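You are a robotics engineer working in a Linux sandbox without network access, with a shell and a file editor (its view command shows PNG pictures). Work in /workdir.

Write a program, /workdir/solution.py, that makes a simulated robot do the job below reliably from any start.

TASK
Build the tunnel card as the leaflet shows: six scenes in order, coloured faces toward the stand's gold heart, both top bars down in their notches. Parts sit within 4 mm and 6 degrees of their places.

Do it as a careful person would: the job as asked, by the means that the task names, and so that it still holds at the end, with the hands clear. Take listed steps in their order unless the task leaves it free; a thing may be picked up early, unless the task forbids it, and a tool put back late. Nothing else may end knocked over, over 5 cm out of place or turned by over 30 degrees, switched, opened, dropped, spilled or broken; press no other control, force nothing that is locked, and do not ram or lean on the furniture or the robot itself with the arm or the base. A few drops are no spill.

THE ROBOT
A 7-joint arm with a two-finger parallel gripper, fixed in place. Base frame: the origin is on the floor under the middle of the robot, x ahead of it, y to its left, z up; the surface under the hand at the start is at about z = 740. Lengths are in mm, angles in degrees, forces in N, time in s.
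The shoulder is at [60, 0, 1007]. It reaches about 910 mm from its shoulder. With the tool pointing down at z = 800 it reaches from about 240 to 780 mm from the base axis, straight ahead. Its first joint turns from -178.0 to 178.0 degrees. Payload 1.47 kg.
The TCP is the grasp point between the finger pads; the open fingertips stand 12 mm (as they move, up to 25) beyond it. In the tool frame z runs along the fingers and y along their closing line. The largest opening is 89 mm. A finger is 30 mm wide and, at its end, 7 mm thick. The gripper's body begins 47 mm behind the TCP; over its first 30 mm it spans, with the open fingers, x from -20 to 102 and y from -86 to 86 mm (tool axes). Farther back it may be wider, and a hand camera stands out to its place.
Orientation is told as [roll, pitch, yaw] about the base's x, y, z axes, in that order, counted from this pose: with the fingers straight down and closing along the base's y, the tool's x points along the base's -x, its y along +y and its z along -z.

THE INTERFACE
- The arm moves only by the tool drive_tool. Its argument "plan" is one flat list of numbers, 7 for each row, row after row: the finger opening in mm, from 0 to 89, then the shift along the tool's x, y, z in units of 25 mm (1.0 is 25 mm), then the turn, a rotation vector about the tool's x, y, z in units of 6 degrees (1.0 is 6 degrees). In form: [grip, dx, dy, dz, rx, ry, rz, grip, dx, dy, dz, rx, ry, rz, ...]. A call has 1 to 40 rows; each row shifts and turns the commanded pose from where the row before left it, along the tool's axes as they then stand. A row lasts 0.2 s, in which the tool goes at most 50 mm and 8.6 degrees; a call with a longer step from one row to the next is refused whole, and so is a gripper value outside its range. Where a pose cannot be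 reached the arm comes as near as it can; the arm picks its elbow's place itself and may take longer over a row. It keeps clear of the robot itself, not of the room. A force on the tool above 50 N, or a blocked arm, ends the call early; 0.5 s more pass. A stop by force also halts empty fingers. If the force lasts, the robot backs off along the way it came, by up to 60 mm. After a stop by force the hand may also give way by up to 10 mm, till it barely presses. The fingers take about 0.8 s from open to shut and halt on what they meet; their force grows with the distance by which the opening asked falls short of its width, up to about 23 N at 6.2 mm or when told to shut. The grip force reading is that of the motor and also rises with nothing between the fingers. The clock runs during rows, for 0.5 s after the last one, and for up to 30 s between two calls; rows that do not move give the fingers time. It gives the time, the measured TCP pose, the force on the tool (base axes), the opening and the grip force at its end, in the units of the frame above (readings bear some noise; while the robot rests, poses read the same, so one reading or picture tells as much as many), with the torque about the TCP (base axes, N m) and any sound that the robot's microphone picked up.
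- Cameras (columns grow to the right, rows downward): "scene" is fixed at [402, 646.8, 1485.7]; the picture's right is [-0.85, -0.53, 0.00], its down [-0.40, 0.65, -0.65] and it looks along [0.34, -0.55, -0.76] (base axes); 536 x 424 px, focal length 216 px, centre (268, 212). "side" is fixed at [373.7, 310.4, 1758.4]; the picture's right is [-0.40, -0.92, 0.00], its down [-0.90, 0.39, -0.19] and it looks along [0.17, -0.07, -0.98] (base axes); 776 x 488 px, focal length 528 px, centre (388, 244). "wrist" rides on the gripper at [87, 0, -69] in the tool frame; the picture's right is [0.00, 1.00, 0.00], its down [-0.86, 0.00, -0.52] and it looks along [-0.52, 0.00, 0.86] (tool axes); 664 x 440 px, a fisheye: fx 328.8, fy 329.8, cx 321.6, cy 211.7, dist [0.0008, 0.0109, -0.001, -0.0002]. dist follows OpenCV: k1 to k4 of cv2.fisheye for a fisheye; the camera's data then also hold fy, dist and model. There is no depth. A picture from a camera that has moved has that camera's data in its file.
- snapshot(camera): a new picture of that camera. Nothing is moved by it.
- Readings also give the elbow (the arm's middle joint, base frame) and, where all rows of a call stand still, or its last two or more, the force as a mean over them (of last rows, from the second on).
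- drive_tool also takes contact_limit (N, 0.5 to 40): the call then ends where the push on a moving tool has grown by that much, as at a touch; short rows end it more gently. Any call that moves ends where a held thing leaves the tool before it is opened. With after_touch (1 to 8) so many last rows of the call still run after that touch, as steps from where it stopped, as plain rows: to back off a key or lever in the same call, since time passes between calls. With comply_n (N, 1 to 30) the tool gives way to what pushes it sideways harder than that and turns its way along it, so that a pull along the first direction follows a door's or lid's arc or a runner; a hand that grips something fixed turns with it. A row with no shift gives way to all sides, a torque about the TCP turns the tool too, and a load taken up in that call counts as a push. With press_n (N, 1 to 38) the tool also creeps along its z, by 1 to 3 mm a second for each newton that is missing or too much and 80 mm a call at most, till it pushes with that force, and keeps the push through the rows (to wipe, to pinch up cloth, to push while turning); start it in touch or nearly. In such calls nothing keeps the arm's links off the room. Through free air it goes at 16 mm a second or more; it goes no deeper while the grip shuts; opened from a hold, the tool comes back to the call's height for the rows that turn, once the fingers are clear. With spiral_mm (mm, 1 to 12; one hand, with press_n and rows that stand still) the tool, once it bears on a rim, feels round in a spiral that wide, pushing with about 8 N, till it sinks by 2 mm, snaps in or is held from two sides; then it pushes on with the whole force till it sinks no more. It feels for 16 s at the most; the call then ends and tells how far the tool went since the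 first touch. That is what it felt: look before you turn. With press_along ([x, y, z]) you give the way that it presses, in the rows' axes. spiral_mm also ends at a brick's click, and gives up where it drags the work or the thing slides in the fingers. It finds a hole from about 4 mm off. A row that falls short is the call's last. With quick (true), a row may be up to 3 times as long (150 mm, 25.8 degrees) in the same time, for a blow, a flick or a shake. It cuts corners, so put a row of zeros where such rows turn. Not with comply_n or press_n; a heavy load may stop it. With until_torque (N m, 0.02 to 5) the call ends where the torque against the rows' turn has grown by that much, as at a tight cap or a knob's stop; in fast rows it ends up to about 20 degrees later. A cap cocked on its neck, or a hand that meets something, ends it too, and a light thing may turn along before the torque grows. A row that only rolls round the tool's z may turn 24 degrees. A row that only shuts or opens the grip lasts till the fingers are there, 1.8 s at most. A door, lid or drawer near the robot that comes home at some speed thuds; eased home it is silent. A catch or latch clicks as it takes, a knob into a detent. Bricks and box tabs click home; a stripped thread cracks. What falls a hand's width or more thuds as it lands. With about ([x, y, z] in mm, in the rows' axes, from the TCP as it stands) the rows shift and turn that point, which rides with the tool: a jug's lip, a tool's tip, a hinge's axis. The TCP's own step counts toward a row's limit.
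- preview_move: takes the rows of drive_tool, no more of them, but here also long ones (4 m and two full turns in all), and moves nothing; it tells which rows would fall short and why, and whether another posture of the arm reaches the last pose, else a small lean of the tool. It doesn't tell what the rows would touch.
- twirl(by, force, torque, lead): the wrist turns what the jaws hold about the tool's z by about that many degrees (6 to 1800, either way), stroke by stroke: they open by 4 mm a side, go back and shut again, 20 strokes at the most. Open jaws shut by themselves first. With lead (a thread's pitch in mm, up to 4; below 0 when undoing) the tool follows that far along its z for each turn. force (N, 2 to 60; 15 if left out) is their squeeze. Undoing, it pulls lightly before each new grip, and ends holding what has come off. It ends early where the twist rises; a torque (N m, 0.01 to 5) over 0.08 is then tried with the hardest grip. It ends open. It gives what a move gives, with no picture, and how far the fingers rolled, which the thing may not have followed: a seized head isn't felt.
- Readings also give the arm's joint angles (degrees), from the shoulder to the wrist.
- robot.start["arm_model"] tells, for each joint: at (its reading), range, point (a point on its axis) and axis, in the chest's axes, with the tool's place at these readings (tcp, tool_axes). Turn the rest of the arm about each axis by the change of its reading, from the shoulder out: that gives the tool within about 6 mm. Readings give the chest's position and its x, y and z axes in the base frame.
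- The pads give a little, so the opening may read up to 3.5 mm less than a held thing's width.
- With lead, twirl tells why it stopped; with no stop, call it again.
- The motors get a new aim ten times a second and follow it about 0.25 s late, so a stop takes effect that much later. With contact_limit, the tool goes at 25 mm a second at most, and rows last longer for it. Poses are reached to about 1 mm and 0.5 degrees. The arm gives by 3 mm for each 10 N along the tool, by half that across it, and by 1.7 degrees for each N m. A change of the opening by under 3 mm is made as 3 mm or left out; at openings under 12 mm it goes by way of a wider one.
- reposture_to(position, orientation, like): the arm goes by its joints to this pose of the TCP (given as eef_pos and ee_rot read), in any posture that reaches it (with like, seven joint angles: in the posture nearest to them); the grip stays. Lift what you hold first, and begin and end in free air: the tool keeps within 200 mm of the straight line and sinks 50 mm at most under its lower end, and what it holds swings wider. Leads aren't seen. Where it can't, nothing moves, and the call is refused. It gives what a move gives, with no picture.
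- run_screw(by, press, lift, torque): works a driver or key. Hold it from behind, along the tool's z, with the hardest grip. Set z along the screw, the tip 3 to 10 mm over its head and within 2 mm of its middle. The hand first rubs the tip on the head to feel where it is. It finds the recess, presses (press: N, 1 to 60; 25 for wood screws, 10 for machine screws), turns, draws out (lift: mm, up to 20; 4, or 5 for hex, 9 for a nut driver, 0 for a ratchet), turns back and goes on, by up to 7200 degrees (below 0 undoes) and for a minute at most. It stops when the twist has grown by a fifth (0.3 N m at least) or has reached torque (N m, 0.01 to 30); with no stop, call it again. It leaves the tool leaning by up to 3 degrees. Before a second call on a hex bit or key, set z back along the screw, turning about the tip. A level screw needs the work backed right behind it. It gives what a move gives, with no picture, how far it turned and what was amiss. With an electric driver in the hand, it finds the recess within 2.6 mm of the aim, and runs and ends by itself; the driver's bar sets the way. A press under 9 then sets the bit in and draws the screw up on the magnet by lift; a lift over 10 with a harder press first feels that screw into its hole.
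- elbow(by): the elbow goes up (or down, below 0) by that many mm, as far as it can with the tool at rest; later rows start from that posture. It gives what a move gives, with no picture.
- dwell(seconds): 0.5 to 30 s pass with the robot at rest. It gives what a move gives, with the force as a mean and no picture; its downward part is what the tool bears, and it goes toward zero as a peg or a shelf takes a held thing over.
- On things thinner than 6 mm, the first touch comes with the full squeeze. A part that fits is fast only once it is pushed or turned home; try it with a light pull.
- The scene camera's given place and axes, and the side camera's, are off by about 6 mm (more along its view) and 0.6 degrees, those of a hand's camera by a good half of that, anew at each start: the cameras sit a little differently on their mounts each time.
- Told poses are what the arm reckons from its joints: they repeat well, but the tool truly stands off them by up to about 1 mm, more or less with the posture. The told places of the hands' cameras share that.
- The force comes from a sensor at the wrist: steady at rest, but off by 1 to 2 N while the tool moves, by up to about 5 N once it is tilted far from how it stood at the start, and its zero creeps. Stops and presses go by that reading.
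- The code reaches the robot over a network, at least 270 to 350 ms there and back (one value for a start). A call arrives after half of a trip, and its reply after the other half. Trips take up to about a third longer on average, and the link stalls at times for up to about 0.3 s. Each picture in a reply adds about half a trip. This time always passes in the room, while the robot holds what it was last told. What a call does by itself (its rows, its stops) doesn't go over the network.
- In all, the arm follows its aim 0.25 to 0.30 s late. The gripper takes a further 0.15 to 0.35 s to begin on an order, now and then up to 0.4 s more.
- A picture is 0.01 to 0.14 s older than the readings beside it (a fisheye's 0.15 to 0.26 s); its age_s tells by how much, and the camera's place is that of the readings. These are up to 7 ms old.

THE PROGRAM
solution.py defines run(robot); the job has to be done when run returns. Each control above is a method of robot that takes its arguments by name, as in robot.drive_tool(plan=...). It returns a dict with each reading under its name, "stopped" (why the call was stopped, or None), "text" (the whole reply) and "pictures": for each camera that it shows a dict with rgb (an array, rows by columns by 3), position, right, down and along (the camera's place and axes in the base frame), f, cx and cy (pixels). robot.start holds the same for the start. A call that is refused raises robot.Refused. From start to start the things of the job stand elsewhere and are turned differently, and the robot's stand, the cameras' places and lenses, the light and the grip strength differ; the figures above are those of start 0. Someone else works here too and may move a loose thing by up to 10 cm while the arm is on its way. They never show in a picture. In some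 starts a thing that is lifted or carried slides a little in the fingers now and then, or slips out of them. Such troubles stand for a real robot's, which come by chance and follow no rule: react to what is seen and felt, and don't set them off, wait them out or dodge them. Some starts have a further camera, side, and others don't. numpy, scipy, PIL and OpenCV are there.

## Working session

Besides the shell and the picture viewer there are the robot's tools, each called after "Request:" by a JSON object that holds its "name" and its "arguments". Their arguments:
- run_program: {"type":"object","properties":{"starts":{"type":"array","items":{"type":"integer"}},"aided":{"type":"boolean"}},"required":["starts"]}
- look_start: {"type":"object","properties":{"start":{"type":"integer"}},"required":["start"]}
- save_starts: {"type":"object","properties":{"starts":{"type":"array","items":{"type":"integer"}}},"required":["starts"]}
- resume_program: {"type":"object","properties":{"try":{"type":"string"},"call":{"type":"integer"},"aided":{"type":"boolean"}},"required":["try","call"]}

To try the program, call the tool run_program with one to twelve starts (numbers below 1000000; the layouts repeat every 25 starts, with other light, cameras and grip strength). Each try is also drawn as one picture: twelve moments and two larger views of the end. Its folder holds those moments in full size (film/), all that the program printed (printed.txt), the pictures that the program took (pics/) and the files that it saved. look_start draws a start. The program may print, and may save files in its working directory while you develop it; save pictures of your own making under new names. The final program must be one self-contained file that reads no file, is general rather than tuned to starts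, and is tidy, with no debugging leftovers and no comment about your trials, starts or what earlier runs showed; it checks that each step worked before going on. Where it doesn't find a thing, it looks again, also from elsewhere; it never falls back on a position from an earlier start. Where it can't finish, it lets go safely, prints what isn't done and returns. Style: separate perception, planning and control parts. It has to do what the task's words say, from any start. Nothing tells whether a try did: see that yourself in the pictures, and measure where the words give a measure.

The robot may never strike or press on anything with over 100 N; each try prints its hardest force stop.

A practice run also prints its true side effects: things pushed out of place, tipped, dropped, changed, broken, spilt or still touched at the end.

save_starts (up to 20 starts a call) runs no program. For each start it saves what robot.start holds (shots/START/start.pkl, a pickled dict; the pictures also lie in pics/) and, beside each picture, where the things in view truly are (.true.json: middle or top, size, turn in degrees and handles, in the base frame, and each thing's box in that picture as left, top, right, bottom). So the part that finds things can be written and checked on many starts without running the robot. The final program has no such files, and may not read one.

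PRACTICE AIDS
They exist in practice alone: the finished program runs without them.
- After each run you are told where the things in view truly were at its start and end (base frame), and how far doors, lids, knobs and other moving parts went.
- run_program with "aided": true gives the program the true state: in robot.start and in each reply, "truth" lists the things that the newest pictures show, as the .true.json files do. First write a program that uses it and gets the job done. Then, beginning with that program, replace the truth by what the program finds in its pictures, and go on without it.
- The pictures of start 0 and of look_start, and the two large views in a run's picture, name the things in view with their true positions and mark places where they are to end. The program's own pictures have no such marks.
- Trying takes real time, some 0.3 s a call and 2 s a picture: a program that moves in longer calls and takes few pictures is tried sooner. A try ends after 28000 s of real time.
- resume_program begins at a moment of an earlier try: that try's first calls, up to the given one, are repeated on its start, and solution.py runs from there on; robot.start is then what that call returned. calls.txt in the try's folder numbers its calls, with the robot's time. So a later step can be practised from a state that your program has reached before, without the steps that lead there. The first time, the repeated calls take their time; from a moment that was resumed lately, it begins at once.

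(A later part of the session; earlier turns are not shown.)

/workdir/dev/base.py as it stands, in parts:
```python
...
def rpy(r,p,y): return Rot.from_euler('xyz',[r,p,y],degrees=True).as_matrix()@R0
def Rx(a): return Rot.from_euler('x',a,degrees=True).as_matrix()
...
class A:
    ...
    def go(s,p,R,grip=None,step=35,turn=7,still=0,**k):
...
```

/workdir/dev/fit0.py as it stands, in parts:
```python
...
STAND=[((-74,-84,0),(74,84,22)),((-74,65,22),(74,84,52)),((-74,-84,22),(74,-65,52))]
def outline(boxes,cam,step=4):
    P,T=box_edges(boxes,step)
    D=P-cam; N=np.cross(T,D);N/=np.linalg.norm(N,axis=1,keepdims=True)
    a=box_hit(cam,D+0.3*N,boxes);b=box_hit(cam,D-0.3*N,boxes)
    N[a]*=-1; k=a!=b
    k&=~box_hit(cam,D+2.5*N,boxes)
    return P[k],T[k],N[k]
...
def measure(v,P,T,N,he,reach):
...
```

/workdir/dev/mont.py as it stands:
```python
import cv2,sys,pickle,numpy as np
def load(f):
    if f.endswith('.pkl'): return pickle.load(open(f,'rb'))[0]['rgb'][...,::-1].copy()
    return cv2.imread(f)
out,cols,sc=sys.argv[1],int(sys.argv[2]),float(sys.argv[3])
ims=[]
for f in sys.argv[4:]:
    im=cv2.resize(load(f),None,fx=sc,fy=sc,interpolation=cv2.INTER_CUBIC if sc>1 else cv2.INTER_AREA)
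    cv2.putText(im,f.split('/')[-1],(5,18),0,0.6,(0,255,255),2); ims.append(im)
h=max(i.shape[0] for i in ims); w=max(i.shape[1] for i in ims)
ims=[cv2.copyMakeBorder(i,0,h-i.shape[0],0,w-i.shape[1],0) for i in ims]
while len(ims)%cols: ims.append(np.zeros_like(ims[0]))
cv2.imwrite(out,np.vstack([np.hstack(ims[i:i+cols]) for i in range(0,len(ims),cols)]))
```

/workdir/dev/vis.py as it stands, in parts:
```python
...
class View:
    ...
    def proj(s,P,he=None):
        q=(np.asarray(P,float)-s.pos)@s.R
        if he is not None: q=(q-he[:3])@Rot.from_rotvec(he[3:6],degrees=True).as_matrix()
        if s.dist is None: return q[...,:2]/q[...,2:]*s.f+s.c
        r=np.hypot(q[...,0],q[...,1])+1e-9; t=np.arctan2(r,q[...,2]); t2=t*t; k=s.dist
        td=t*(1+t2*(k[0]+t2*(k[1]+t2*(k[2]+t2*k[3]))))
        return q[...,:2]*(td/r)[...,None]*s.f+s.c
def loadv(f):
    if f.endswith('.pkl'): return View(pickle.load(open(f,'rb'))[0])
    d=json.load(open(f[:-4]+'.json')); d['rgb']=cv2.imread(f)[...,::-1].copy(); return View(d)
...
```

View /workdir/pics/a.png

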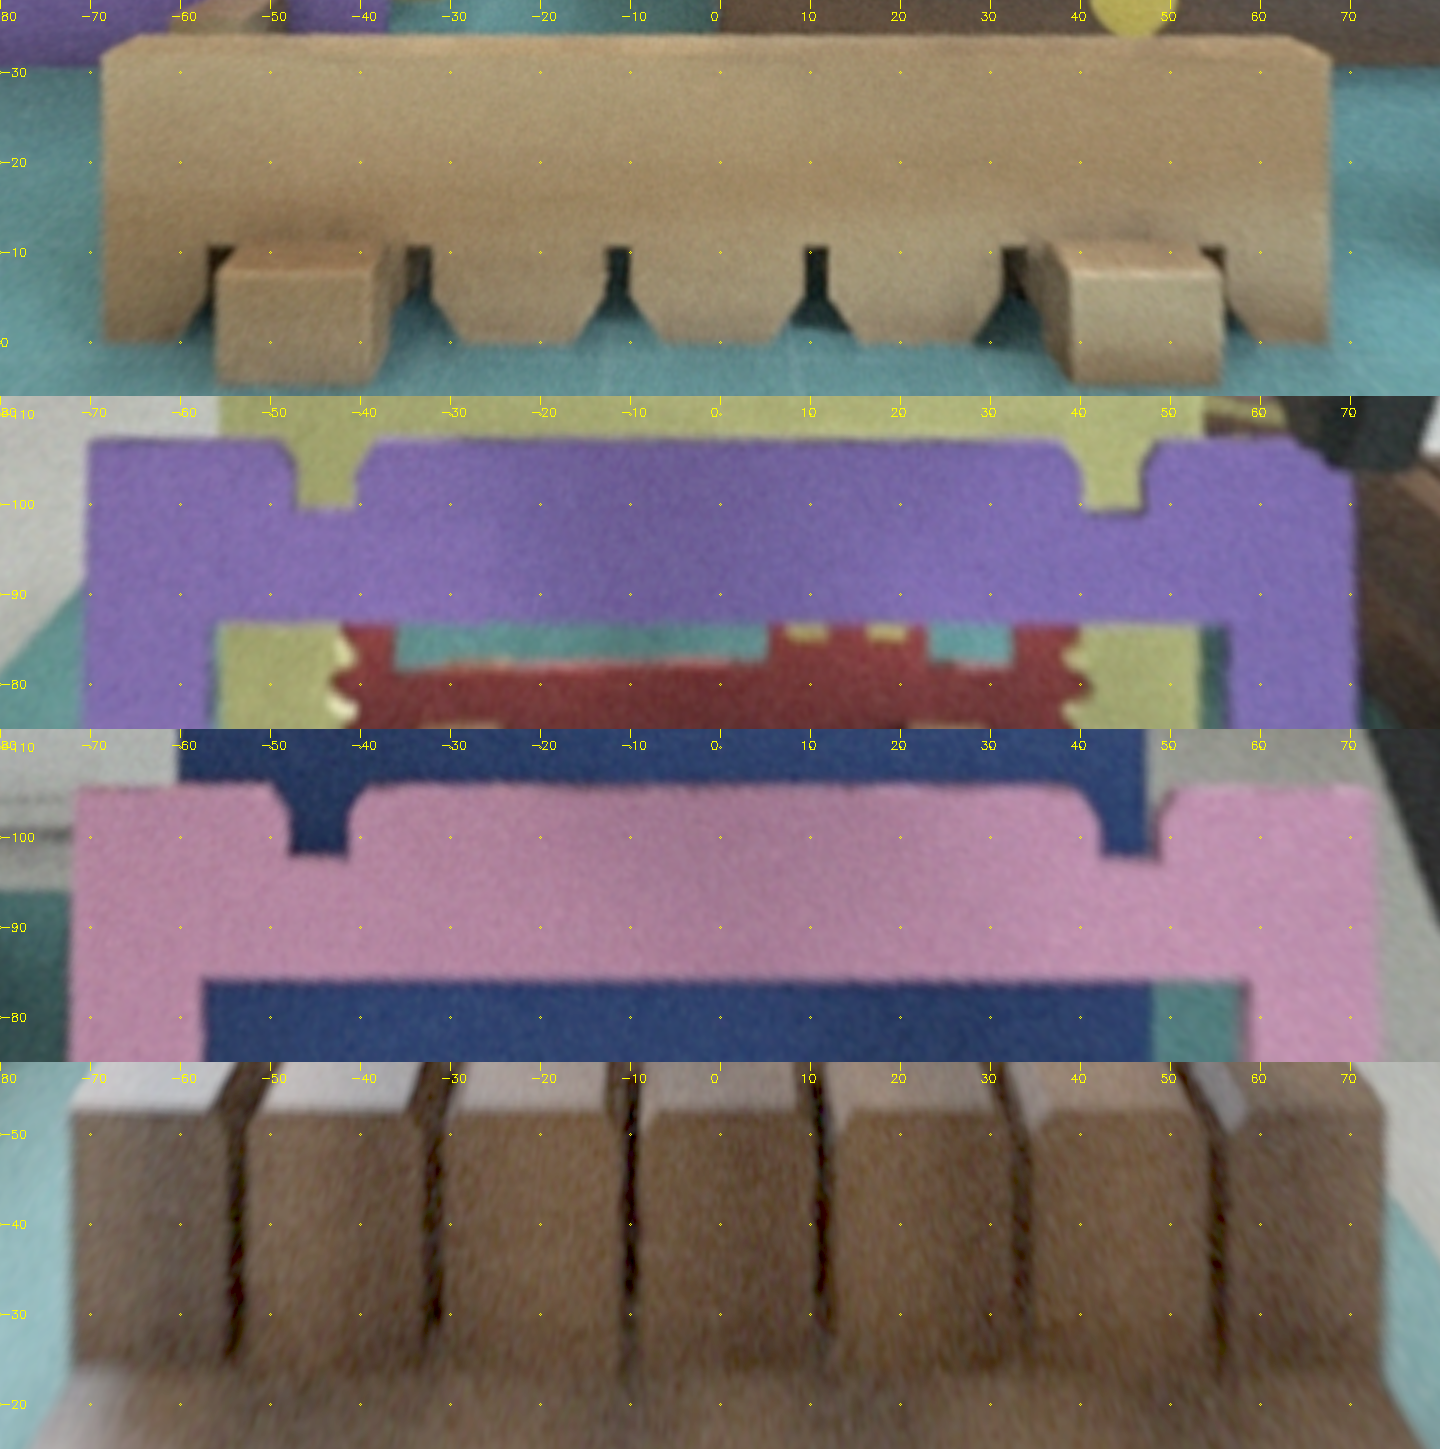

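```bash
cd /workdir/dev; cat > t2.py <<'E'
from fit0 import *
W=[loadv(f'../runs/006_start14/s{i}.pkl') for i in (8,10)]+[loadv(f'../runs/005_start14/s{i}.pkl') for i in (4,7)]
he=np.load('he14.npy');x=np.array([532.5,190,748.9])
ims=[]
for v in W:
    P,T,N=outline(STAND,v.pos-x);ok,uv,n=measure(v,P+x,T,N,he,3)
    m=v.proj(P+x,he);im=cv2.resize(v.rgb[...,::-1],None,fx=1.5,fy=1.5,interpolation=cv2.INTER_CUBIC)
    for a,b in zip(m[ok],uv[ok]):
        f=lambda p:tuple(((p+.5)*1.5-.5).round().astype(int))
        cv2.line(im,f(a),f(a+(b-a)*10),(0,0,255));cv2.circle(im,f(a),1,(0,255,255))
    ims.append(im[:560,150:850])
cv2.imwrite('../pics/a.png',np.vstack([np.hstack(ims[:2]),np.hstack(ims[2:])]))
E
python3 t2.py; cd ..; cat dev/base.py > solution.py; cat >> solution.py <<'E'
def run(robot):
    a=A(robot)
    T={}
    def note(r):
        for t in r.get('truth') or []:
            if 'bar' in t['name']: continue
            T[t['name'].split()[0]]=t
    note(robot.start)
    sky=np.array(T['sky']['centre']); c=np.array([sky[0]+23,sky[1]+225,0.]); c0=c.copy()
    def shot(name,what=None):
        r=robot.snapshot(camera='wrist'); note(r)
        pickle.dump((r['pictures']['wrist'],a.last['eef_pos'],a.last['ee_rot'],r.get('truth')),open(name+'.pkl','wb'))
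        if what:
            for t in r['truth']:
                if t['name'].startswith(what): print('  T',name,t['centre'],t['yaw'],t['tilt'],t['size'],'rel',(np.array(t['centre'])-a.p).round(1),'w',a.last['gripper_width'])
        return r
    D=rpy(0,0,-90)
    az=np.degrees(np.arctan2(c[1],c[0]-180))
    a.last=robot.reposture_to(position=list(c+[-120,0,1050]),orientation=[0,0,-40],like=[az,0,0,110,0,70,-110])
    print(a.last['joint angles'])
    a.grip=0
    a.go(a.p,a.R,still=5); shot('o0')
    a.go(c+[0,0,930],D,grip=20); shot('o1','grooved')
    for k,name in enumerate(['sky','mountain','forest','cottage','garden','window']):
        p=np.array(T[name]['centre'],float)
        tilt=30 if np.hypot(p[0]-60,p[1])>695 else 0
        R=Rx(tilt)@D; zt=R[:,2]
        a.go([a.p[0],a.p[1],990],a.R)
        a.go([p[0]-30,p[1]-30,990],R,grip=20)
        a.go([p[0]-30,p[1]-30,930],R); shot(name+'_look',name)
        p=np.array(T[name]['centre'],float)
        x=c0[0]-25+45*round((p[0]-c0[0]+25)/45)
        off=-22 if tilt else 0
        tip=np.array([x,p[1]+off,854-(14 if tilt else 18)]); g=tip-24.7*zt
        a.go(g+[0,0,35],R); a.go(g,R,step=10)
        a.go(g,R,grip=0,still=5); shot(name+'_grip',name)
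        a.go(g+[0,0,25],R,step=8)
        a.go(g+[0,0,140],R); shot(name+'_up',name)
        c=np.array(T['grooved']['centre'],float)*[1,1,0]
        h=np.array([c[0]+55-22*k,c[1]+off,0])+[0,0,tip[2]+22]-24.7*zt
        a.go(h+[0,0,118],R); a.go(h+[0,0,40],R,step=20); shot(name+'_pre',name)
        a.go(h+[0,0,-3],R,step=4,contact_limit=3); shot(name+'_in',name)
        a.go(a.p,R,grip=13,still=4)
        a.go(a.p+[0,0,50],R,step=12); shot(name+'_out',name)
    for k,s in enumerate((-1,1)):
        a.go([a.p[0],a.p[1],960],a.R)
        g=np.array([c0[0]-145,c0[1]+88*s,781-10+24.7])
        a.go(g+[0,0,160],D,grip=25);a.go(g+[0,0,40],D); shot(f'bar{k}_look','notched')
        a.go(g,D,step=10);a.go(g,D,grip=0,still=5); shot(f'bar{k}_grip','notched')
        a.go(g+[0,0,25],D,step=8);a.go(g+[0,0,170],D)
        R=rpy(0,0,180); h=np.array([c[0],c[1]+45*s,876+13-10+24.7])
        a.go(h+[0,0,60],R);a.go(h+[0,0,27],R,step=10); shot(f'bar{k}_pre','notched')
        a.go(h+[0,0,-3],R,step=4,contact_limit=4); shot(f'bar{k}_in','notched')
        a.go(a.p,R,grip=20,still=4)
        a.go(a.p+[0,0,50],R,step=12); shot(f'bar{k}_out','notched')
E
```

```text
(no output)
```

View /workdir/pics/a.png

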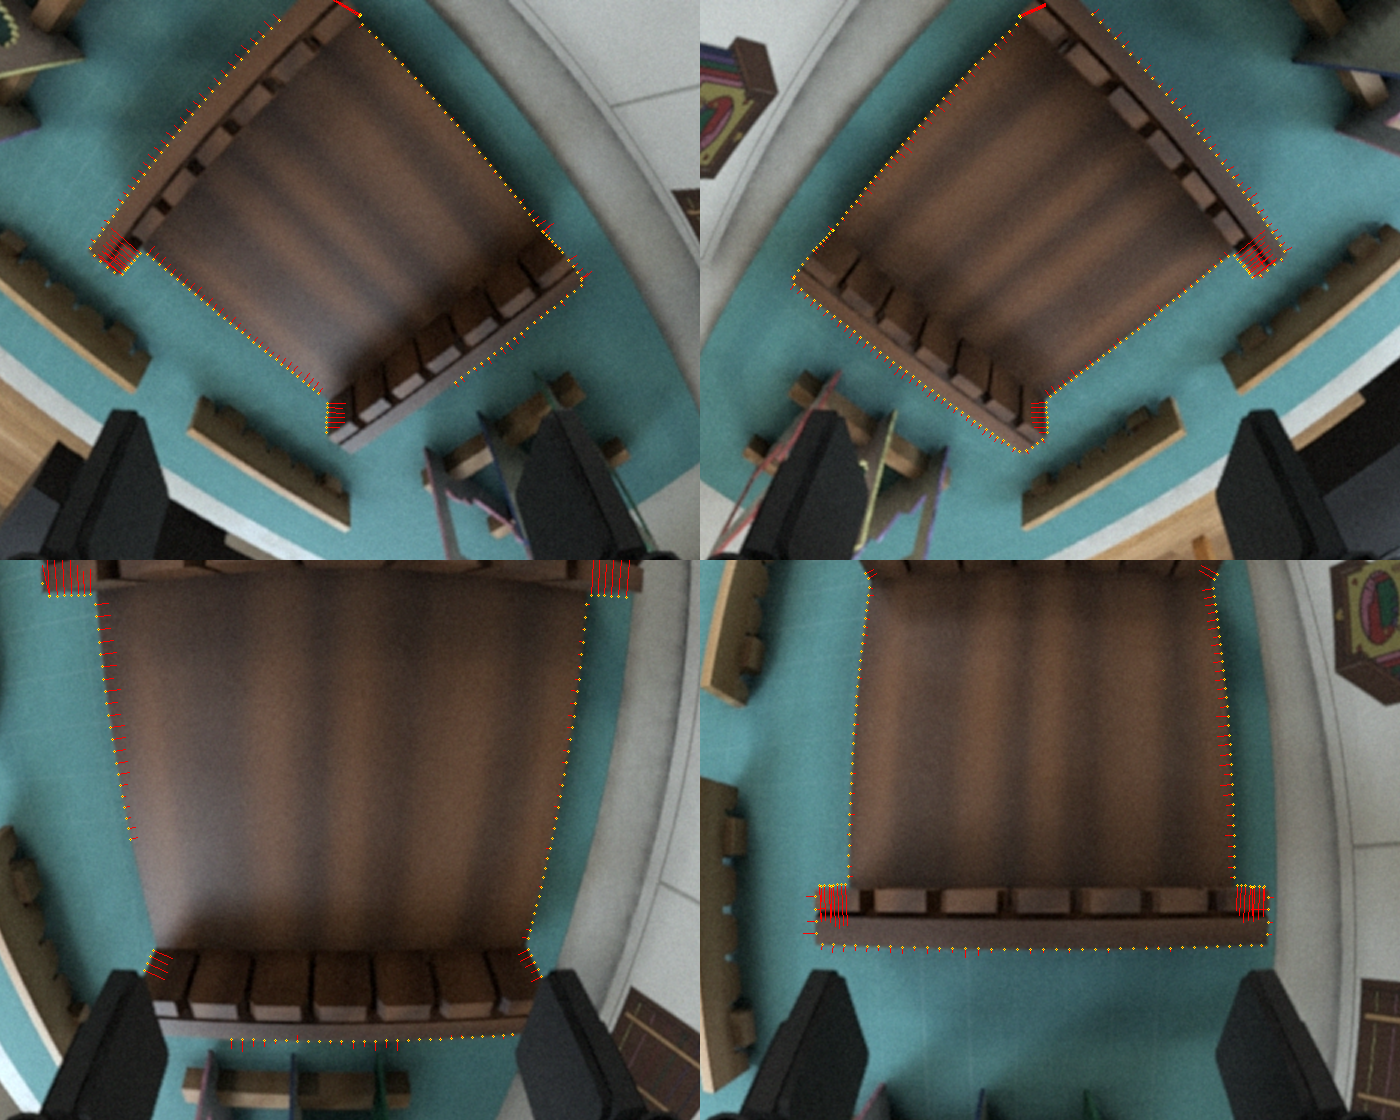

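Request:
{"name": "run_program", "arguments": {"starts": [0], "aided": true}}

```text
start 0: the program ran to its end; ended at 234 s after 153 calls; force stops 0; side effects: none; picture: runs/007_start0/film.png
truly, at the start (base frame, mm): sky scene card middle [609.0, 65.0, 801.0], turned -90.0 degrees; mountain scene card middle [563.0, 515.0, 801.0], turned -90.0 degrees; forest scene card middle [654.0, 65.0, 801.0], turned -90.0 degrees; cottage scene card middle [654.0, 515.0, 801.0], turned -90.0 degrees; garden scene card middle [564.0, 65.0, 801.0], turned -90.0 degrees; window scene card middle [605.0, 515.0, 802.0], turned -90.0 degrees; notched top bar middle [487.0, 378.0, 765.0], turned 0.0 degrees; notched top bar middle [487.0, 202.0, 765.0], turned 0.0 degrees
truly, at the end (base frame, mm): sky scene card middle [580.0, 289.0, 829.0], turned -99.0 degrees; mountain scene card middle [664.0, 289.0, 823.0], turned -90.0 degrees; forest scene card middle [642.0, 290.0, 823.0], turned -90.0 degrees; cottage scene card middle [620.0, 290.0, 823.0], turned -90.0 degrees; garden scene card middle [570.0, 290.0, 841.0], turned -90.0 degrees; window scene card middle [552.0, 515.0, 763.0], turned -90.0 degrees; notched top bar middle [632.0, 335.0, 873.0], turned -90.0 degrees; notched top bar middle [631.0, 245.0, 873.0], turned -90.0 degrees; grooved card stand middle [631.0, 290.0, 775.0], turned -90.0 degrees; teal work board middle [572.0, 290.0, 752.0], turned -90.0 degrees; tunnel card leaflet middle [894.0, 303.0, 873.0], turned -79.0 degrees
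.3] t 209.9 F [0.2, -0.1, 0.5] w 24.8 j [13.5, 23.3, 34.1, 92.7, -13.8, 68.3, -39.2] None []
go [487.  378.  835.7] err [-0.5 -0.7 -0.3] [-0.2  0.2  0.2] t 211.9 F [0.2, 0.0, 0.8] w 24.8 j [15.2, 31.2, 30.5, 101.8, -19.4, 52.5, -36.0] None []
  T bar1_look [487.0, 378.0, 765.0] 0.0 0 [6.0, 136.0, 32.0] rel [  0.5   0.7 -70.4] w 24.8
  T bar1_look [631.0, 244.0, 894.0] -90.0 15 [6.0, 136.0, 32.0] rel [ 144.5 -133.3   58.6] w 24.8
go [487.  378.  795.7] err [-0.1  0.9  0.8] [ 0.1 -0.2  0.1] t 214.1 F [0.0, 0.2, 0.8] w 24.8 j [16.5, 34.9, 28.6, 103.0, -22.0, 47.3, -34.3] None []
go [487.  378.  795.7] err [ 0.6 -0.5 -0.4] [-0.1  0.3 -0.1] t 216.2 F [-0.9, 0.4, 0.6] w 6.0 j [16.4, 35.3, 28.6, 102.6, -21.7, 48.0, -34.5] None []
  T bar1_grip [487.0, 378.0, 765.0] 0.0 1 [6.0, 136.0, 32.0] rel [ -0.6   0.5 -30.3] w 6.0
  T bar1_grip [631.0, 244.0, 894.0] -90.0 15 [6.0, 136.0, 32.0] rel [ 143.4 -133.5   98.7] w 6.0
go [487.  378.  820.7] err [0.2 0.1 0.6] [ 0.1 -0.1 -0.1] t 218.3 F [0.2, 0.0, 0.3] w 6.0 j [15.7, 32.4, 29.8, 102.5, -20.2, 50.3, -35.2] None []
go [487.  378.  965.7] err [-1.2 -0.2 -0.9] [ 0.1 -0.  -0.1] t 220.3 F [0.2, -0.3, 0.1] w 6.0 j [13.8, 22.3, 33.6, 92.2, -13.0, 69.3, -39.9] None []
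go [632.  335.  963.7] err [0.4 0.3 1.4] [ 0.  -0.2  0.3] t 223.9 F [-0.3, 0.4, 0.3] w 6.0 j [23.2, 43.1, 13.4, 56.3, -9.3, 81.5, 34.2] None []
go [632.  335.  930.7] err [ 0.2 -0.6 -0.1] [-0.  -0.3 -0.2] t 225.7 F [0.0, 0.1, 1.4] w 6.0 j [22.6, 42.5, 13.2, 62.8, -9.3, 75.3, 34.9] None []
  T bar1_pre [633.0, 334.0, 900.0] -90.0 0 [6.0, 136.0, 32.0] rel [  0.8  -0.4 -30.6] w 6.0
  T bar1_pre [634.0, 245.0, 873.0] -91.0 0 [6.0, 136.0, 32.0] rel [  1.8 -89.4 -57.6] w 6.0
go [632.  335.  900.7] err [ 1.  -0.2  2.4] [-0.3  0.1 -0.2] t 228.7 F [-0.1, -0.7, 3.7] w 6.0 j [21.2, 44.1, 15.2, 64.9, -11.3, 72.5, 36.0] None []
  T bar1_in [634.0, 335.0, 873.0] -90.0 0 [6.0, 136.0, 32.0] rel [  1.    0.2 -30.1] w 6.0
  T bar1_in [634.0, 245.0, 873.0] -91.0 0 [6.0, 136.0, 32.0] rel [  1.  -89.8 -30.1] w 6.0
go [633.  334.8 903.1] err [-0.8  0.6 -1.7] [0.2 0.2 0.3] t 231.1 F [0.0, 1.3, 3.0] w 19.6 j [20.9, 43.9, 15.5, 65.6, -10.9, 71.8, 35.4] None []
go [632.2 335.4 951.4] err [-0.2 -0.1 -1.4] [-0.2 -0.1 -0.3] t 233.0 F [0.1, 0.0, 0.2] w 20.0 j [22.0, 43.2, 15.2, 58.8, -10.7, 79.3, 35.5] None []
  T bar1_out [632.0, 335.0, 873.0] -90.0 0 [6.0, 136.0, 32.0] rel [  0.   -0.3 -77. ] w 20.0
  T bar1_out [631.0, 245.0, 873.0] -90.0 0 [6.0, 136.0, 32.0] rel [ -1.  -90.3 -77. ] w 20.0
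```

View /workdir/runs/007_start0/film.png

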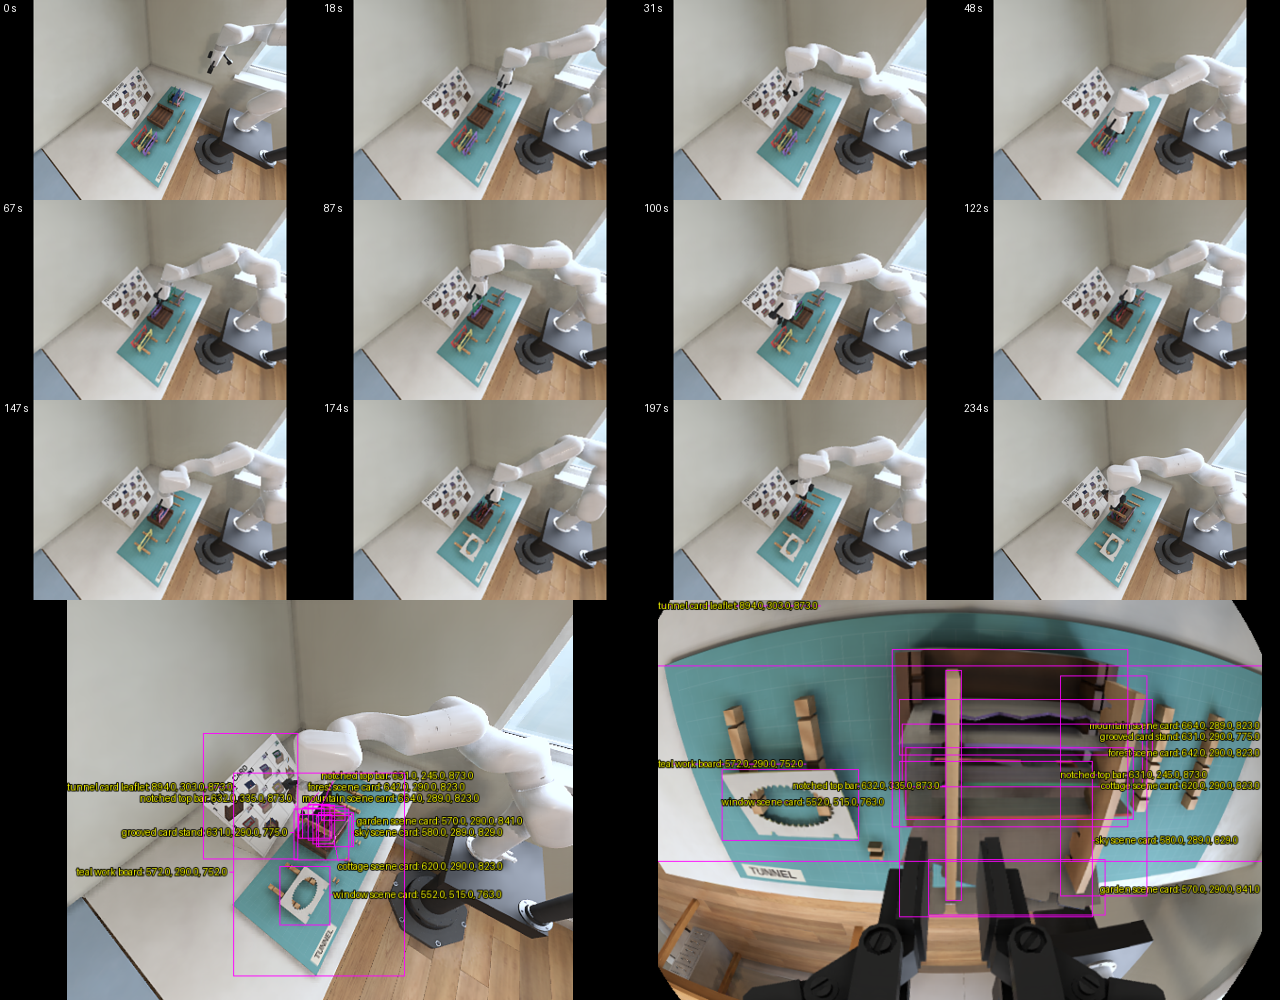

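```bash
cd /workdir; grep -E "^  T|stopped" runs/007_start0/printed.txt | cut -c1-130 | head -60; awk '/^go/{n=split($0,a,"err"); print}' runs/007_start0/printed.txt | grep -E "err \[ *-?[0-9]{2}|err \[[^]]* -?[2-9][0-9]*\.[0-9]" | cut -c1-170
```

```text
  T o1 [632.0, 290.0, 775.0] -90.0 0 [168.0, 148.0, 52.0] rel [-1.000e-01  0.000e+00 -1.547e+02] w 20.0
  T sky_look [609.0, 65.0, 801.0] -90.0 2 [144.0, 2.0, 105.0] rel [  29.3   29.7 -129.8] w 20.0
  T sky_grip [607.0, 65.0, 801.0] -90.0 0 [144.0, 2.0, 105.0] rel [ -0.2  -0.3 -60.2] w 2.0
go [ 607.    65.  1000.7] err [ 0.6 -0.2 -8.6] [ 0.   0.1 -0.2] t 27.7 F [0.1, -0.1, 0.2] w 0.0 j [16.1, 15.3, -10.8, 93.8, 3.0, 7
  T sky_up [584.0, 65.0, 808.0] -90.0 27 [144.0, 2.0, 105.0] rel [ -23.6    0.2 -184.1] w 0.0
  T sky_pre [583.0, 65.0, 808.0] -90.0 28 [144.0, 2.0, 105.0] rel [-104.  -224.5 -115.2] w 0.0
  T sky_in [583.0, 65.0, 808.0] -90.0 28 [144.0, 2.0, 105.0] rel [-104.5 -224.6  -71.1] w 0.0
  T sky_out [583.0, 65.0, 808.0] -90.0 28 [144.0, 2.0, 105.0] rel [-104.4 -224.4 -120.9] w 12.8
  T mountain_look [563.0, 515.0, 801.0] -90.0 2 [144.0, 2.0, 105.0] rel [  30.1   29.9 -130.1] w 20.0
  T mountain_grip [562.0, 515.0, 803.0] -90.0 0 [144.0, 2.0, 105.0] rel [  0.2  33.7 -59.2] w 2.0
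  T mountain_up [562.0, 515.0, 942.0] -90.0 0 [144.0, 2.0, 105.0] rel [ -0.4  34.7 -60.2] w 2.0
  T mountain_pre [665.0, 289.0, 864.0] -90.0 0 [144.0, 2.0, 105.0] rel [  0.   33.5 -58.8] w 2.0
  T mountain_in [665.0, 290.0, 824.0] -90.0 0 [144.0, 2.0, 105.0] rel [ -0.4  34.3 -58.8] w 2.0
  T mountain_out [665.0, 290.0, 823.0] -90.0 0 [144.0, 2.0, 105.0] rel [-1.000e-01  3.520e+01 -1.085e+02] w 12.8
  T forest_look [654.0, 65.0, 801.0] -90.0 2 [144.0, 2.0, 105.0] rel [  29.5   30.  -128.7] w 20.0
  T forest_grip [652.0, 65.0, 802.0] -90.0 0 [144.0, 2.0, 105.0] rel [  0.3   0.3 -58.3] w 2.0
  T forest_up [652.0, 66.0, 941.0] -90.0 0 [144.0, 2.0, 105.0] rel [ -0.1   0.7 -59.1] w 2.0
  T forest_pre [643.0, 291.0, 864.0] -90.0 1 [144.0, 2.0, 105.0] rel [ -0.4   0.8 -59.6] w 2.0
go [643.  290.  879.7] err [ 0.5 -0.3 26.4] [0.3 0.1 0. ] t 91.7 F [-0.1, 0.0, 0.2] w 2.0 j [24.1, 39.6, 3.3, 70.8, -1.9, 69.6, -6
  T forest_in [643.0, 291.0, 847.0] -90.0 1 [144.0, 2.0, 105.0] rel [ -0.5   1.3 -59.1] w 2.0
  T forest_out [643.0, 291.0, 823.0] -90.0 0 [144.0, 2.0, 105.0] rel [   0.     0.4 -132.8] w 12.8
  T cottage_look [654.0, 515.0, 801.0] -90.0 2 [144.0, 2.0, 105.0] rel [  30.3   29.2 -128.7] w 20.0
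  T cottage_grip [652.0, 515.0, 801.0] -90.0 0 [144.0, 2.0, 105.0] rel [  0.2  34.1 -60.8] w 2.0
  T cottage_up [652.0, 515.0, 941.0] -90.0 0 [144.0, 2.0, 105.0] rel [  0.8  34.7 -58.4] w 2.0
  T cottage_pre [621.0, 289.0, 862.0] -90.0 0 [144.0, 2.0, 105.0] rel [ -0.7  33.8 -61.3] w 2.0
go [621.  255.6 880.4] err [ 0.  -0.2  3.5] [-0.1 -0.3  0.1] t 119.8 F [0.1, 0.8, 1.3] w 2.0 j [2.1, 28.6, 16.8, 99.2, 28.4, 47.8,
  T cottage_in [621.0, 290.0, 824.0] -90.0 0 [144.0, 2.0, 105.0] rel [  0.   34.6 -59.9] w 2.0
  T cottage_out [621.0, 290.0, 823.0] -90.0 0 [144.0, 2.0, 105.0] rel [   0.4   35.2 -111.1] w 12.8
  T garden_look [559.0, 65.0, 801.0] -90.0 3 [144.0, 2.0, 105.0] rel [  30.1   30.  -128.8] w 20.0
  T garden_grip [561.0, 65.0, 803.0] -90.0 1 [144.0, 2.0, 105.0] rel [ -3.6   0.3 -59.2] w 11.6
  T garden_up [562.0, 65.0, 942.0] -90.0 0 [144.0, 2.0, 105.0] rel [ -1.    0.  -58.4] w 4.0
  T garden_pre [598.0, 290.0, 863.0] -90.0 0 [144.0, 2.0, 105.0] rel [ -0.6   0.5 -59.4] w 4.0
go [599.  290.  879.7] err [-0.1  0.4 28.6] [-0.1 -0.2  0. ] t 146.7 F [0.1, 0.0, 0.3] w 4.0 j [16.0, 31.3, 16.1, 85.2, -9.4, 64.8
  T garden_in [598.0, 290.0, 849.0] -90.0 0 [144.0, 2.0, 105.0] rel [ -0.9  -0.4 -59.3] w 4.0
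  T garden_out [585.0, 290.0, 846.0] -90.0 16 [144.0, 2.0, 105.0] rel [ -14.1    0.4 -112.4] w 13.2
  T window_look [605.0, 515.0, 802.0] -90.0 2 [144.0, 2.0, 105.0] rel [  29.5   29.  -128.4] w 20.0
  T window_grip [607.0, 515.0, 802.0] -90.0 0 [144.0, 2.0, 105.0] rel [  0.4  34.3 -59.5] w 2.0
go [ 607.   480.6 1001.4] err [-0.1  0.2  0.2] [-0.2  0.3 -0.3] t 166.3 F [0.1, 0.3, 0.7] w 0.0 j [19.3, 42.7, 26.5, 62.4, 6.9, 59
  T window_up [552.0, 515.0, 763.0] -90.0 104 [144.0, 2.0, 105.0] rel [ -54.9   34.1 -238.6] w 0.0
  T window_pre [552.0, 515.0, 763.0] -90.0 104 [144.0, 2.0, 105.0] rel [ -25.6  258.  -164.6] w 0.0
go [577.  255.6 880.4] err [ 1.3  0.2 34.5] [-0.1  0.1  0. ] t 174.0 F [1.1, 0.4, 1.9] w 0.0 j [-8.9, 20.2, 29.5, 108.5, 25.7, 46.
  T window_in [552.0, 515.0, 763.0] -90.0 104 [144.0, 2.0, 105.0] rel [ -26.3  259.1 -151.9] w 0.0
  T window_out [552.0, 515.0, 763.0] -90.0 104 [144.0, 2.0, 105.0] rel [ -24.7  259.9 -202.1] w 12.8
  T bar0_look [487.0, 378.0, 765.0] 0.0 0 [6.0, 136.0, 32.0] rel [  0.  175.  -70.3] w 24.8
  T bar0_look [487.0, 202.0, 765.0] 0.0 0 [6.0, 136.0, 32.0] rel [  0.   -1.  -70.3] w 24.8
  T bar0_grip [487.0, 378.0, 765.0] 0.0 0 [6.0, 136.0, 32.0] rel [  0.3 176.3 -30.3] w 6.0
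  T bar0_grip [487.0, 202.0, 765.0] 0.0 1 [6.0, 136.0, 32.0] rel [  0.3   0.3 -30.3] w 6.0
  T bar0_pre [487.0, 378.0, 765.0] 0.0 0 [6.0, 136.0, 32.0] rel [-144.8  133.  -166.7] w 6.0
  T bar0_pre [631.0, 245.0, 902.0] -90.0 11 [6.0, 136.0, 32.0] rel [ -0.8   0.  -29.7] w 6.0
go [632.  245.  900.7] err [ 0.3 -0.9 22.8] [ 0.1  0.2 -0. ] t 200.5 F [0.2, 0.1, 0.8] w 6.0 j [11.8, 33.0, 15.4, 79.7, -8.8, 68.6
  T bar0_in [487.0, 378.0, 765.0] 0.0 0 [6.0, 136.0, 32.0] rel [-145.3  133.9 -158.5] w 6.0
  T bar0_in [631.0, 244.0, 894.0] -90.0 15 [6.0, 136.0, 32.0] rel [ -1.3  -0.1 -29.5] w 6.0
  T bar0_out [487.0, 378.0, 765.0] 0.0 0 [6.0, 136.0, 32.0] rel [-145.   133.8 -209.4] w 20.0
  T bar0_out [631.0, 244.0, 894.0] -90.0 15 [6.0, 136.0, 32.0] rel [ -1.   -0.2 -80.4] w 20.0
  T bar1_look [487.0, 378.0, 765.0] 0.0 0 [6.0, 136.0, 32.0] rel [  0.5   0.7 -70.4] w 24.8
  T bar1_look [631.0, 244.0, 894.0] -90.0 15 [6.0, 136.0, 32.0] rel [ 144.5 -133.3   58.6] w 24.8
  T bar1_grip [487.0, 378.0, 765.0] 0.0 1 [6.0, 136.0, 32.0] rel [ -0.6   0.5 -30.3] w 6.0
  T bar1_grip [631.0, 244.0, 894.0] -90.0 15 [6.0, 136.0, 32.0] rel [ 143.4 -133.5   98.7] w 6.0
  T bar1_pre [633.0, 334.0, 900.0] -90.0 0 [6.0, 136.0, 32.0] rel [  0.8  -0.4 -30.6] w 6.0
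  T bar1_pre [634.0, 245.0, 873.0] -91.0 0 [6.0, 136.0, 32.0] rel [  1.8 -89.4 -57.6] w 6.0
go [ 607.    65.  1000.7] err [ 0.6 -0.2 -8.6] [ 0.   0.1 -0.2] t 27.7 F [0.1, -0.1, 0.2] w 0.0 j [16.1, 15.3, -10.8, 93.8, 3.0, 71.3, -85.0] stopped in row 4: the held t
go [665.  255.6 880.4] err [0.4 0.  2.4] [-0.2  0.2  0.1] t 64.8 F [0.1, 0.7, 2.6] w 2.0 j [6.7, 36.5, 10.7, 85.7, 28.3, 53.8, -91.2] None []
go [643.  290.  879.7] err [ 0.5 -0.3 26.4] [0.3 0.1 0. ] t 91.7 F [-0.1, 0.0, 0.2] w 2.0 j [24.1, 39.6, 3.3, 70.8, -1.9, 69.6, -62.6] stopped in row 7: the force on the 
go [621.  255.6 880.4] err [ 0.  -0.2  3.5] [-0.1 -0.3  0.1] t 119.8 F [0.1, 0.8, 1.3] w 2.0 j [2.1, 28.6, 16.8, 99.2, 28.4, 47.8, -92.1] stopped in row 11: the force on 
go [562.   65.  860.7] err [ 2.6 -0.3  1.5] [ 0.2 -0.6  0.2] t 135.6 F [3.4, 0.5, -0.2] w 11.6 j [-1.4, 14.4, 9.1, 117.5, -3.0, 47.7, -80.7] None []
go [599.  290.  879.7] err [-0.1  0.4 28.6] [-0.1 -0.2  0. ] t 146.7 F [0.1, 0.0, 0.3] w 4.0 j [16.0, 31.3, 16.1, 85.2, -9.4, 64.8, -56.1] stopped in row 6: the force on 
go [577.  255.6 923.4] err [0.6 1.3 4.2] [ 0.  -0.1  0.1] t 171.7 F [-1.8, -0.1, 8.0] w 0.0 j [-9.1, 19.0, 29.7, 108.0, 25.9, 48.4, -87.9] None []
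go [577.  255.6 880.4] err [ 1.3  0.2 34.5] [-0.1  0.1  0. ] t 174.0 F [1.1, 0.4, 1.9] w 0.0 j [-8.9, 20.2, 29.5, 108.5, 25.7, 46.9, -88.4] stopped in row 4: the force on
go [632.  245.  900.7] err [ 0.3 -0.9 22.8] [ 0.1  0.2 -0. ] t 200.5 F [0.2, 0.1, 0.8] w 6.0 j [11.8, 33.0, 15.4, 79.7, -8.8, 68.6, 28.1] stopped in row 4: the force on t
go [632.  335.  900.7] err [ 1.  -0.2  2.4] [-0.3  0.1 -0.2] t 228.7 F [-0.1, -0.7, 3.7] w 6.0 j [21.2, 44.1, 15.2, 64.9, -11.3, 72.5, 36.0] None []
```

```bash
cd /workdir; r=runs/007_start0; sed -n 1,16p $r/printed.txt | cut -c1-330; grep -n -A4 window_grip $r/printed.txt | cut -c1-330; sed -n 10,22p $r/calls.txt | cut -c1-250;  python3 dev/mont.py pics/a.png 3 0.9 $r/{o0,sky_grip,sky_up,mountain_grip,mountain_pre,forest_pre,window_grip,window_up,bar1_pre}.pkl
```

```text
[28.6, 11.5, 4.6, 89.3, -1.0, 79.2, -106.8]
go [ 511.8  290.1 1049.8] err [ 0.  -0.3  0. ] [0. 0. 0.] t 9.1 F [0.0, 0.0, 0.1] w 0.0 j [28.6, 11.4, 4.6, 89.3, -1.0, 79.2, -106.7] None []
go [632. 290. 930.] err [ 0.1  0.  -0.3] [ 0.   0.5 -0.2] t 12.2 F [0.1, 0.3, -0.1] w 20.0 j [30.1, 36.8, -5.0, 71.4, 3.4, 72.2, -64.7] None []
  T o1 [632.0, 290.0, 775.0] -90.0 0 [168.0, 148.0, 52.0] rel [-1.000e-01  0.000e+00 -1.547e+02] w 20.0
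go [632.1 290.  990. ] err [-0.8 -0.3 -1.4] [-0.  -0.   0.1] t 14.2 F [0.0, 0.1, -0.5] w 20.0 j [29.5, 36.4, -4.5, 62.5, 3.0, 81.6, -64.5] None []
go [579.  35. 990.] err [0.  0.6 1.2] [ 0.  -0.1 -0. ] t 16.9 F [0.1, 0.2, 0.3] w 20.0 j [13.8, 8.9, -10.7, 102.3, 1.8, 68.9, -87.4] None []
go [579.  35. 930.] err [0.7 0.3 0.8] [-0.  -0.1 -0.1] t 18.2 F [0.0, -0.2, 0.5] w 20.0 j [13.4, 11.7, -10.2, 108.8, 2.4, 59.6, -87.8] None []
  T sky_look [609.0, 65.0, 801.0] -90.0 2 [144.0, 2.0, 105.0] rel [  29.3   29.7 -129.8] w 20.0
go [607.   65.  895.7] err [ 0.2  0.3 -1.1] [ 0.   0.  -0.1] t 20.0 F [0.2, -0.3, 0.6] w 20.0 j [17.2, 19.7, -11.6, 104.1, 4.6, 56.6, -86.3] None []
go [607.   65.  860.7] err [-0.2 -0.3  0.1] [ 0.  -0.1 -0. ] t 21.6 F [-0.3, -0.3, 0.2] w 20.0 j [16.7, 22.2, -11.0, 106.6, 5.2, 51.7, -86.8] None []
go [607.   65.  860.7] err [0.2 0.3 0.5] [ 0.  -0.1  0.2] t 23.7 F [-0.1, 0.0, 0.6] w 2.0 j [16.6, 22.3, -10.9, 106.4, 5.2, 51.8, -87.0] None []
  T sky_grip [607.0, 65.0, 801.0] -90.0 0 [144.0, 2.0, 105.0] rel [ -0.2  -0.3 -60.2] w 2.0
go [607.   65.  885.7] err [-0.3 -0.4 -1. ] [ 0.  -0.1  0.2] t 25.9 F [-0.2, -0.1, -0.2] w 2.0 j [16.6, 20.2, -11.0, 105.1, 4.6, 55.0, -86.6] None []
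go [ 607.    65.  1000.7] err [ 0.6 -0.2 -8.6] [ 0.   0.1 -0.2] t 27.7 F [0.1, -0.1, 0.2] w 0.0 j [16.1, 15.3, -10.8, 93.8, 3.0, 71.3, -85.0] stopped in row 4: the held thing left the tool; the commanded pose is now the measured one []
  T sky_up [584.0, 65.0, 808.0] -90.0 27 [144.0, 2.0, 105.0] rel [ -23.6    0.2 -184.1] w 0.0
go [ 687.   290.  1000.7] err [ -6.  -13.7  -1.9] [ 0.  -0.1  0.2] t 30.5 F [-0.2, -0.1, 0.0] w 0.0 j [24.9, 57.4, -3.8, 24.5, 3.2, 98.0, -66.9] None []
107:  T window_grip [607.0, 515.0, 802.0] -90.0 0 [144.0, 2.0, 105.0] rel [  0.4  34.3 -59.5] w 2.0
108-go [607.  480.6 886.4] err [ 0.7 -0.   0.3] [ 0.1 -0.1  0.2] t 164.3 F [0.1, 0.2, 0.2] w 2.0 j [17.9, 47.4, 26.5, 74.0, 7.8, 44.6, -61.4] None []
109-go [ 607.   480.6 1001.4] err [-0.1  0.2  0.2] [-0.2  0.3 -0.3] t 166.3 F [0.1, 0.3, 0.7] w 0.0 j [19.3, 42.7, 26.5, 62.4, 6.9, 59.8, -55.6] stopped in row 4: the held thing left the tool; the commanded pose is now the measured one []
110-  T window_up [552.0, 515.0, 763.0] -90.0 104 [144.0, 2.0, 105.0] rel [ -54.9   34.1 -238.6] w 0.0
111-go [ 577.   255.6 1001.4] err [0.1 0.  0.1] [-0.1  0.1  0. ] t 169.9 F [0.4, 0.2, 0.8] w 0.0 j [-10.0, 14.3, 29.8, 101.6, 25.1, 58.6, -83.5] None []
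10 20.0 s drive_tool
11 21.6 s drive_tool
12 23.7 s drive_tool
13 24.1 s snapshot
14 25.9 s drive_tool
15 27.7 s drive_tool
16 28.1 s snapshot
17 30.5 s drive_tool
18 32.3 s drive_tool
19 32.7 s snapshot
20 36.0 s drive_tool
21 36.4 s snapshot
22 38.6 s drive_tool
```

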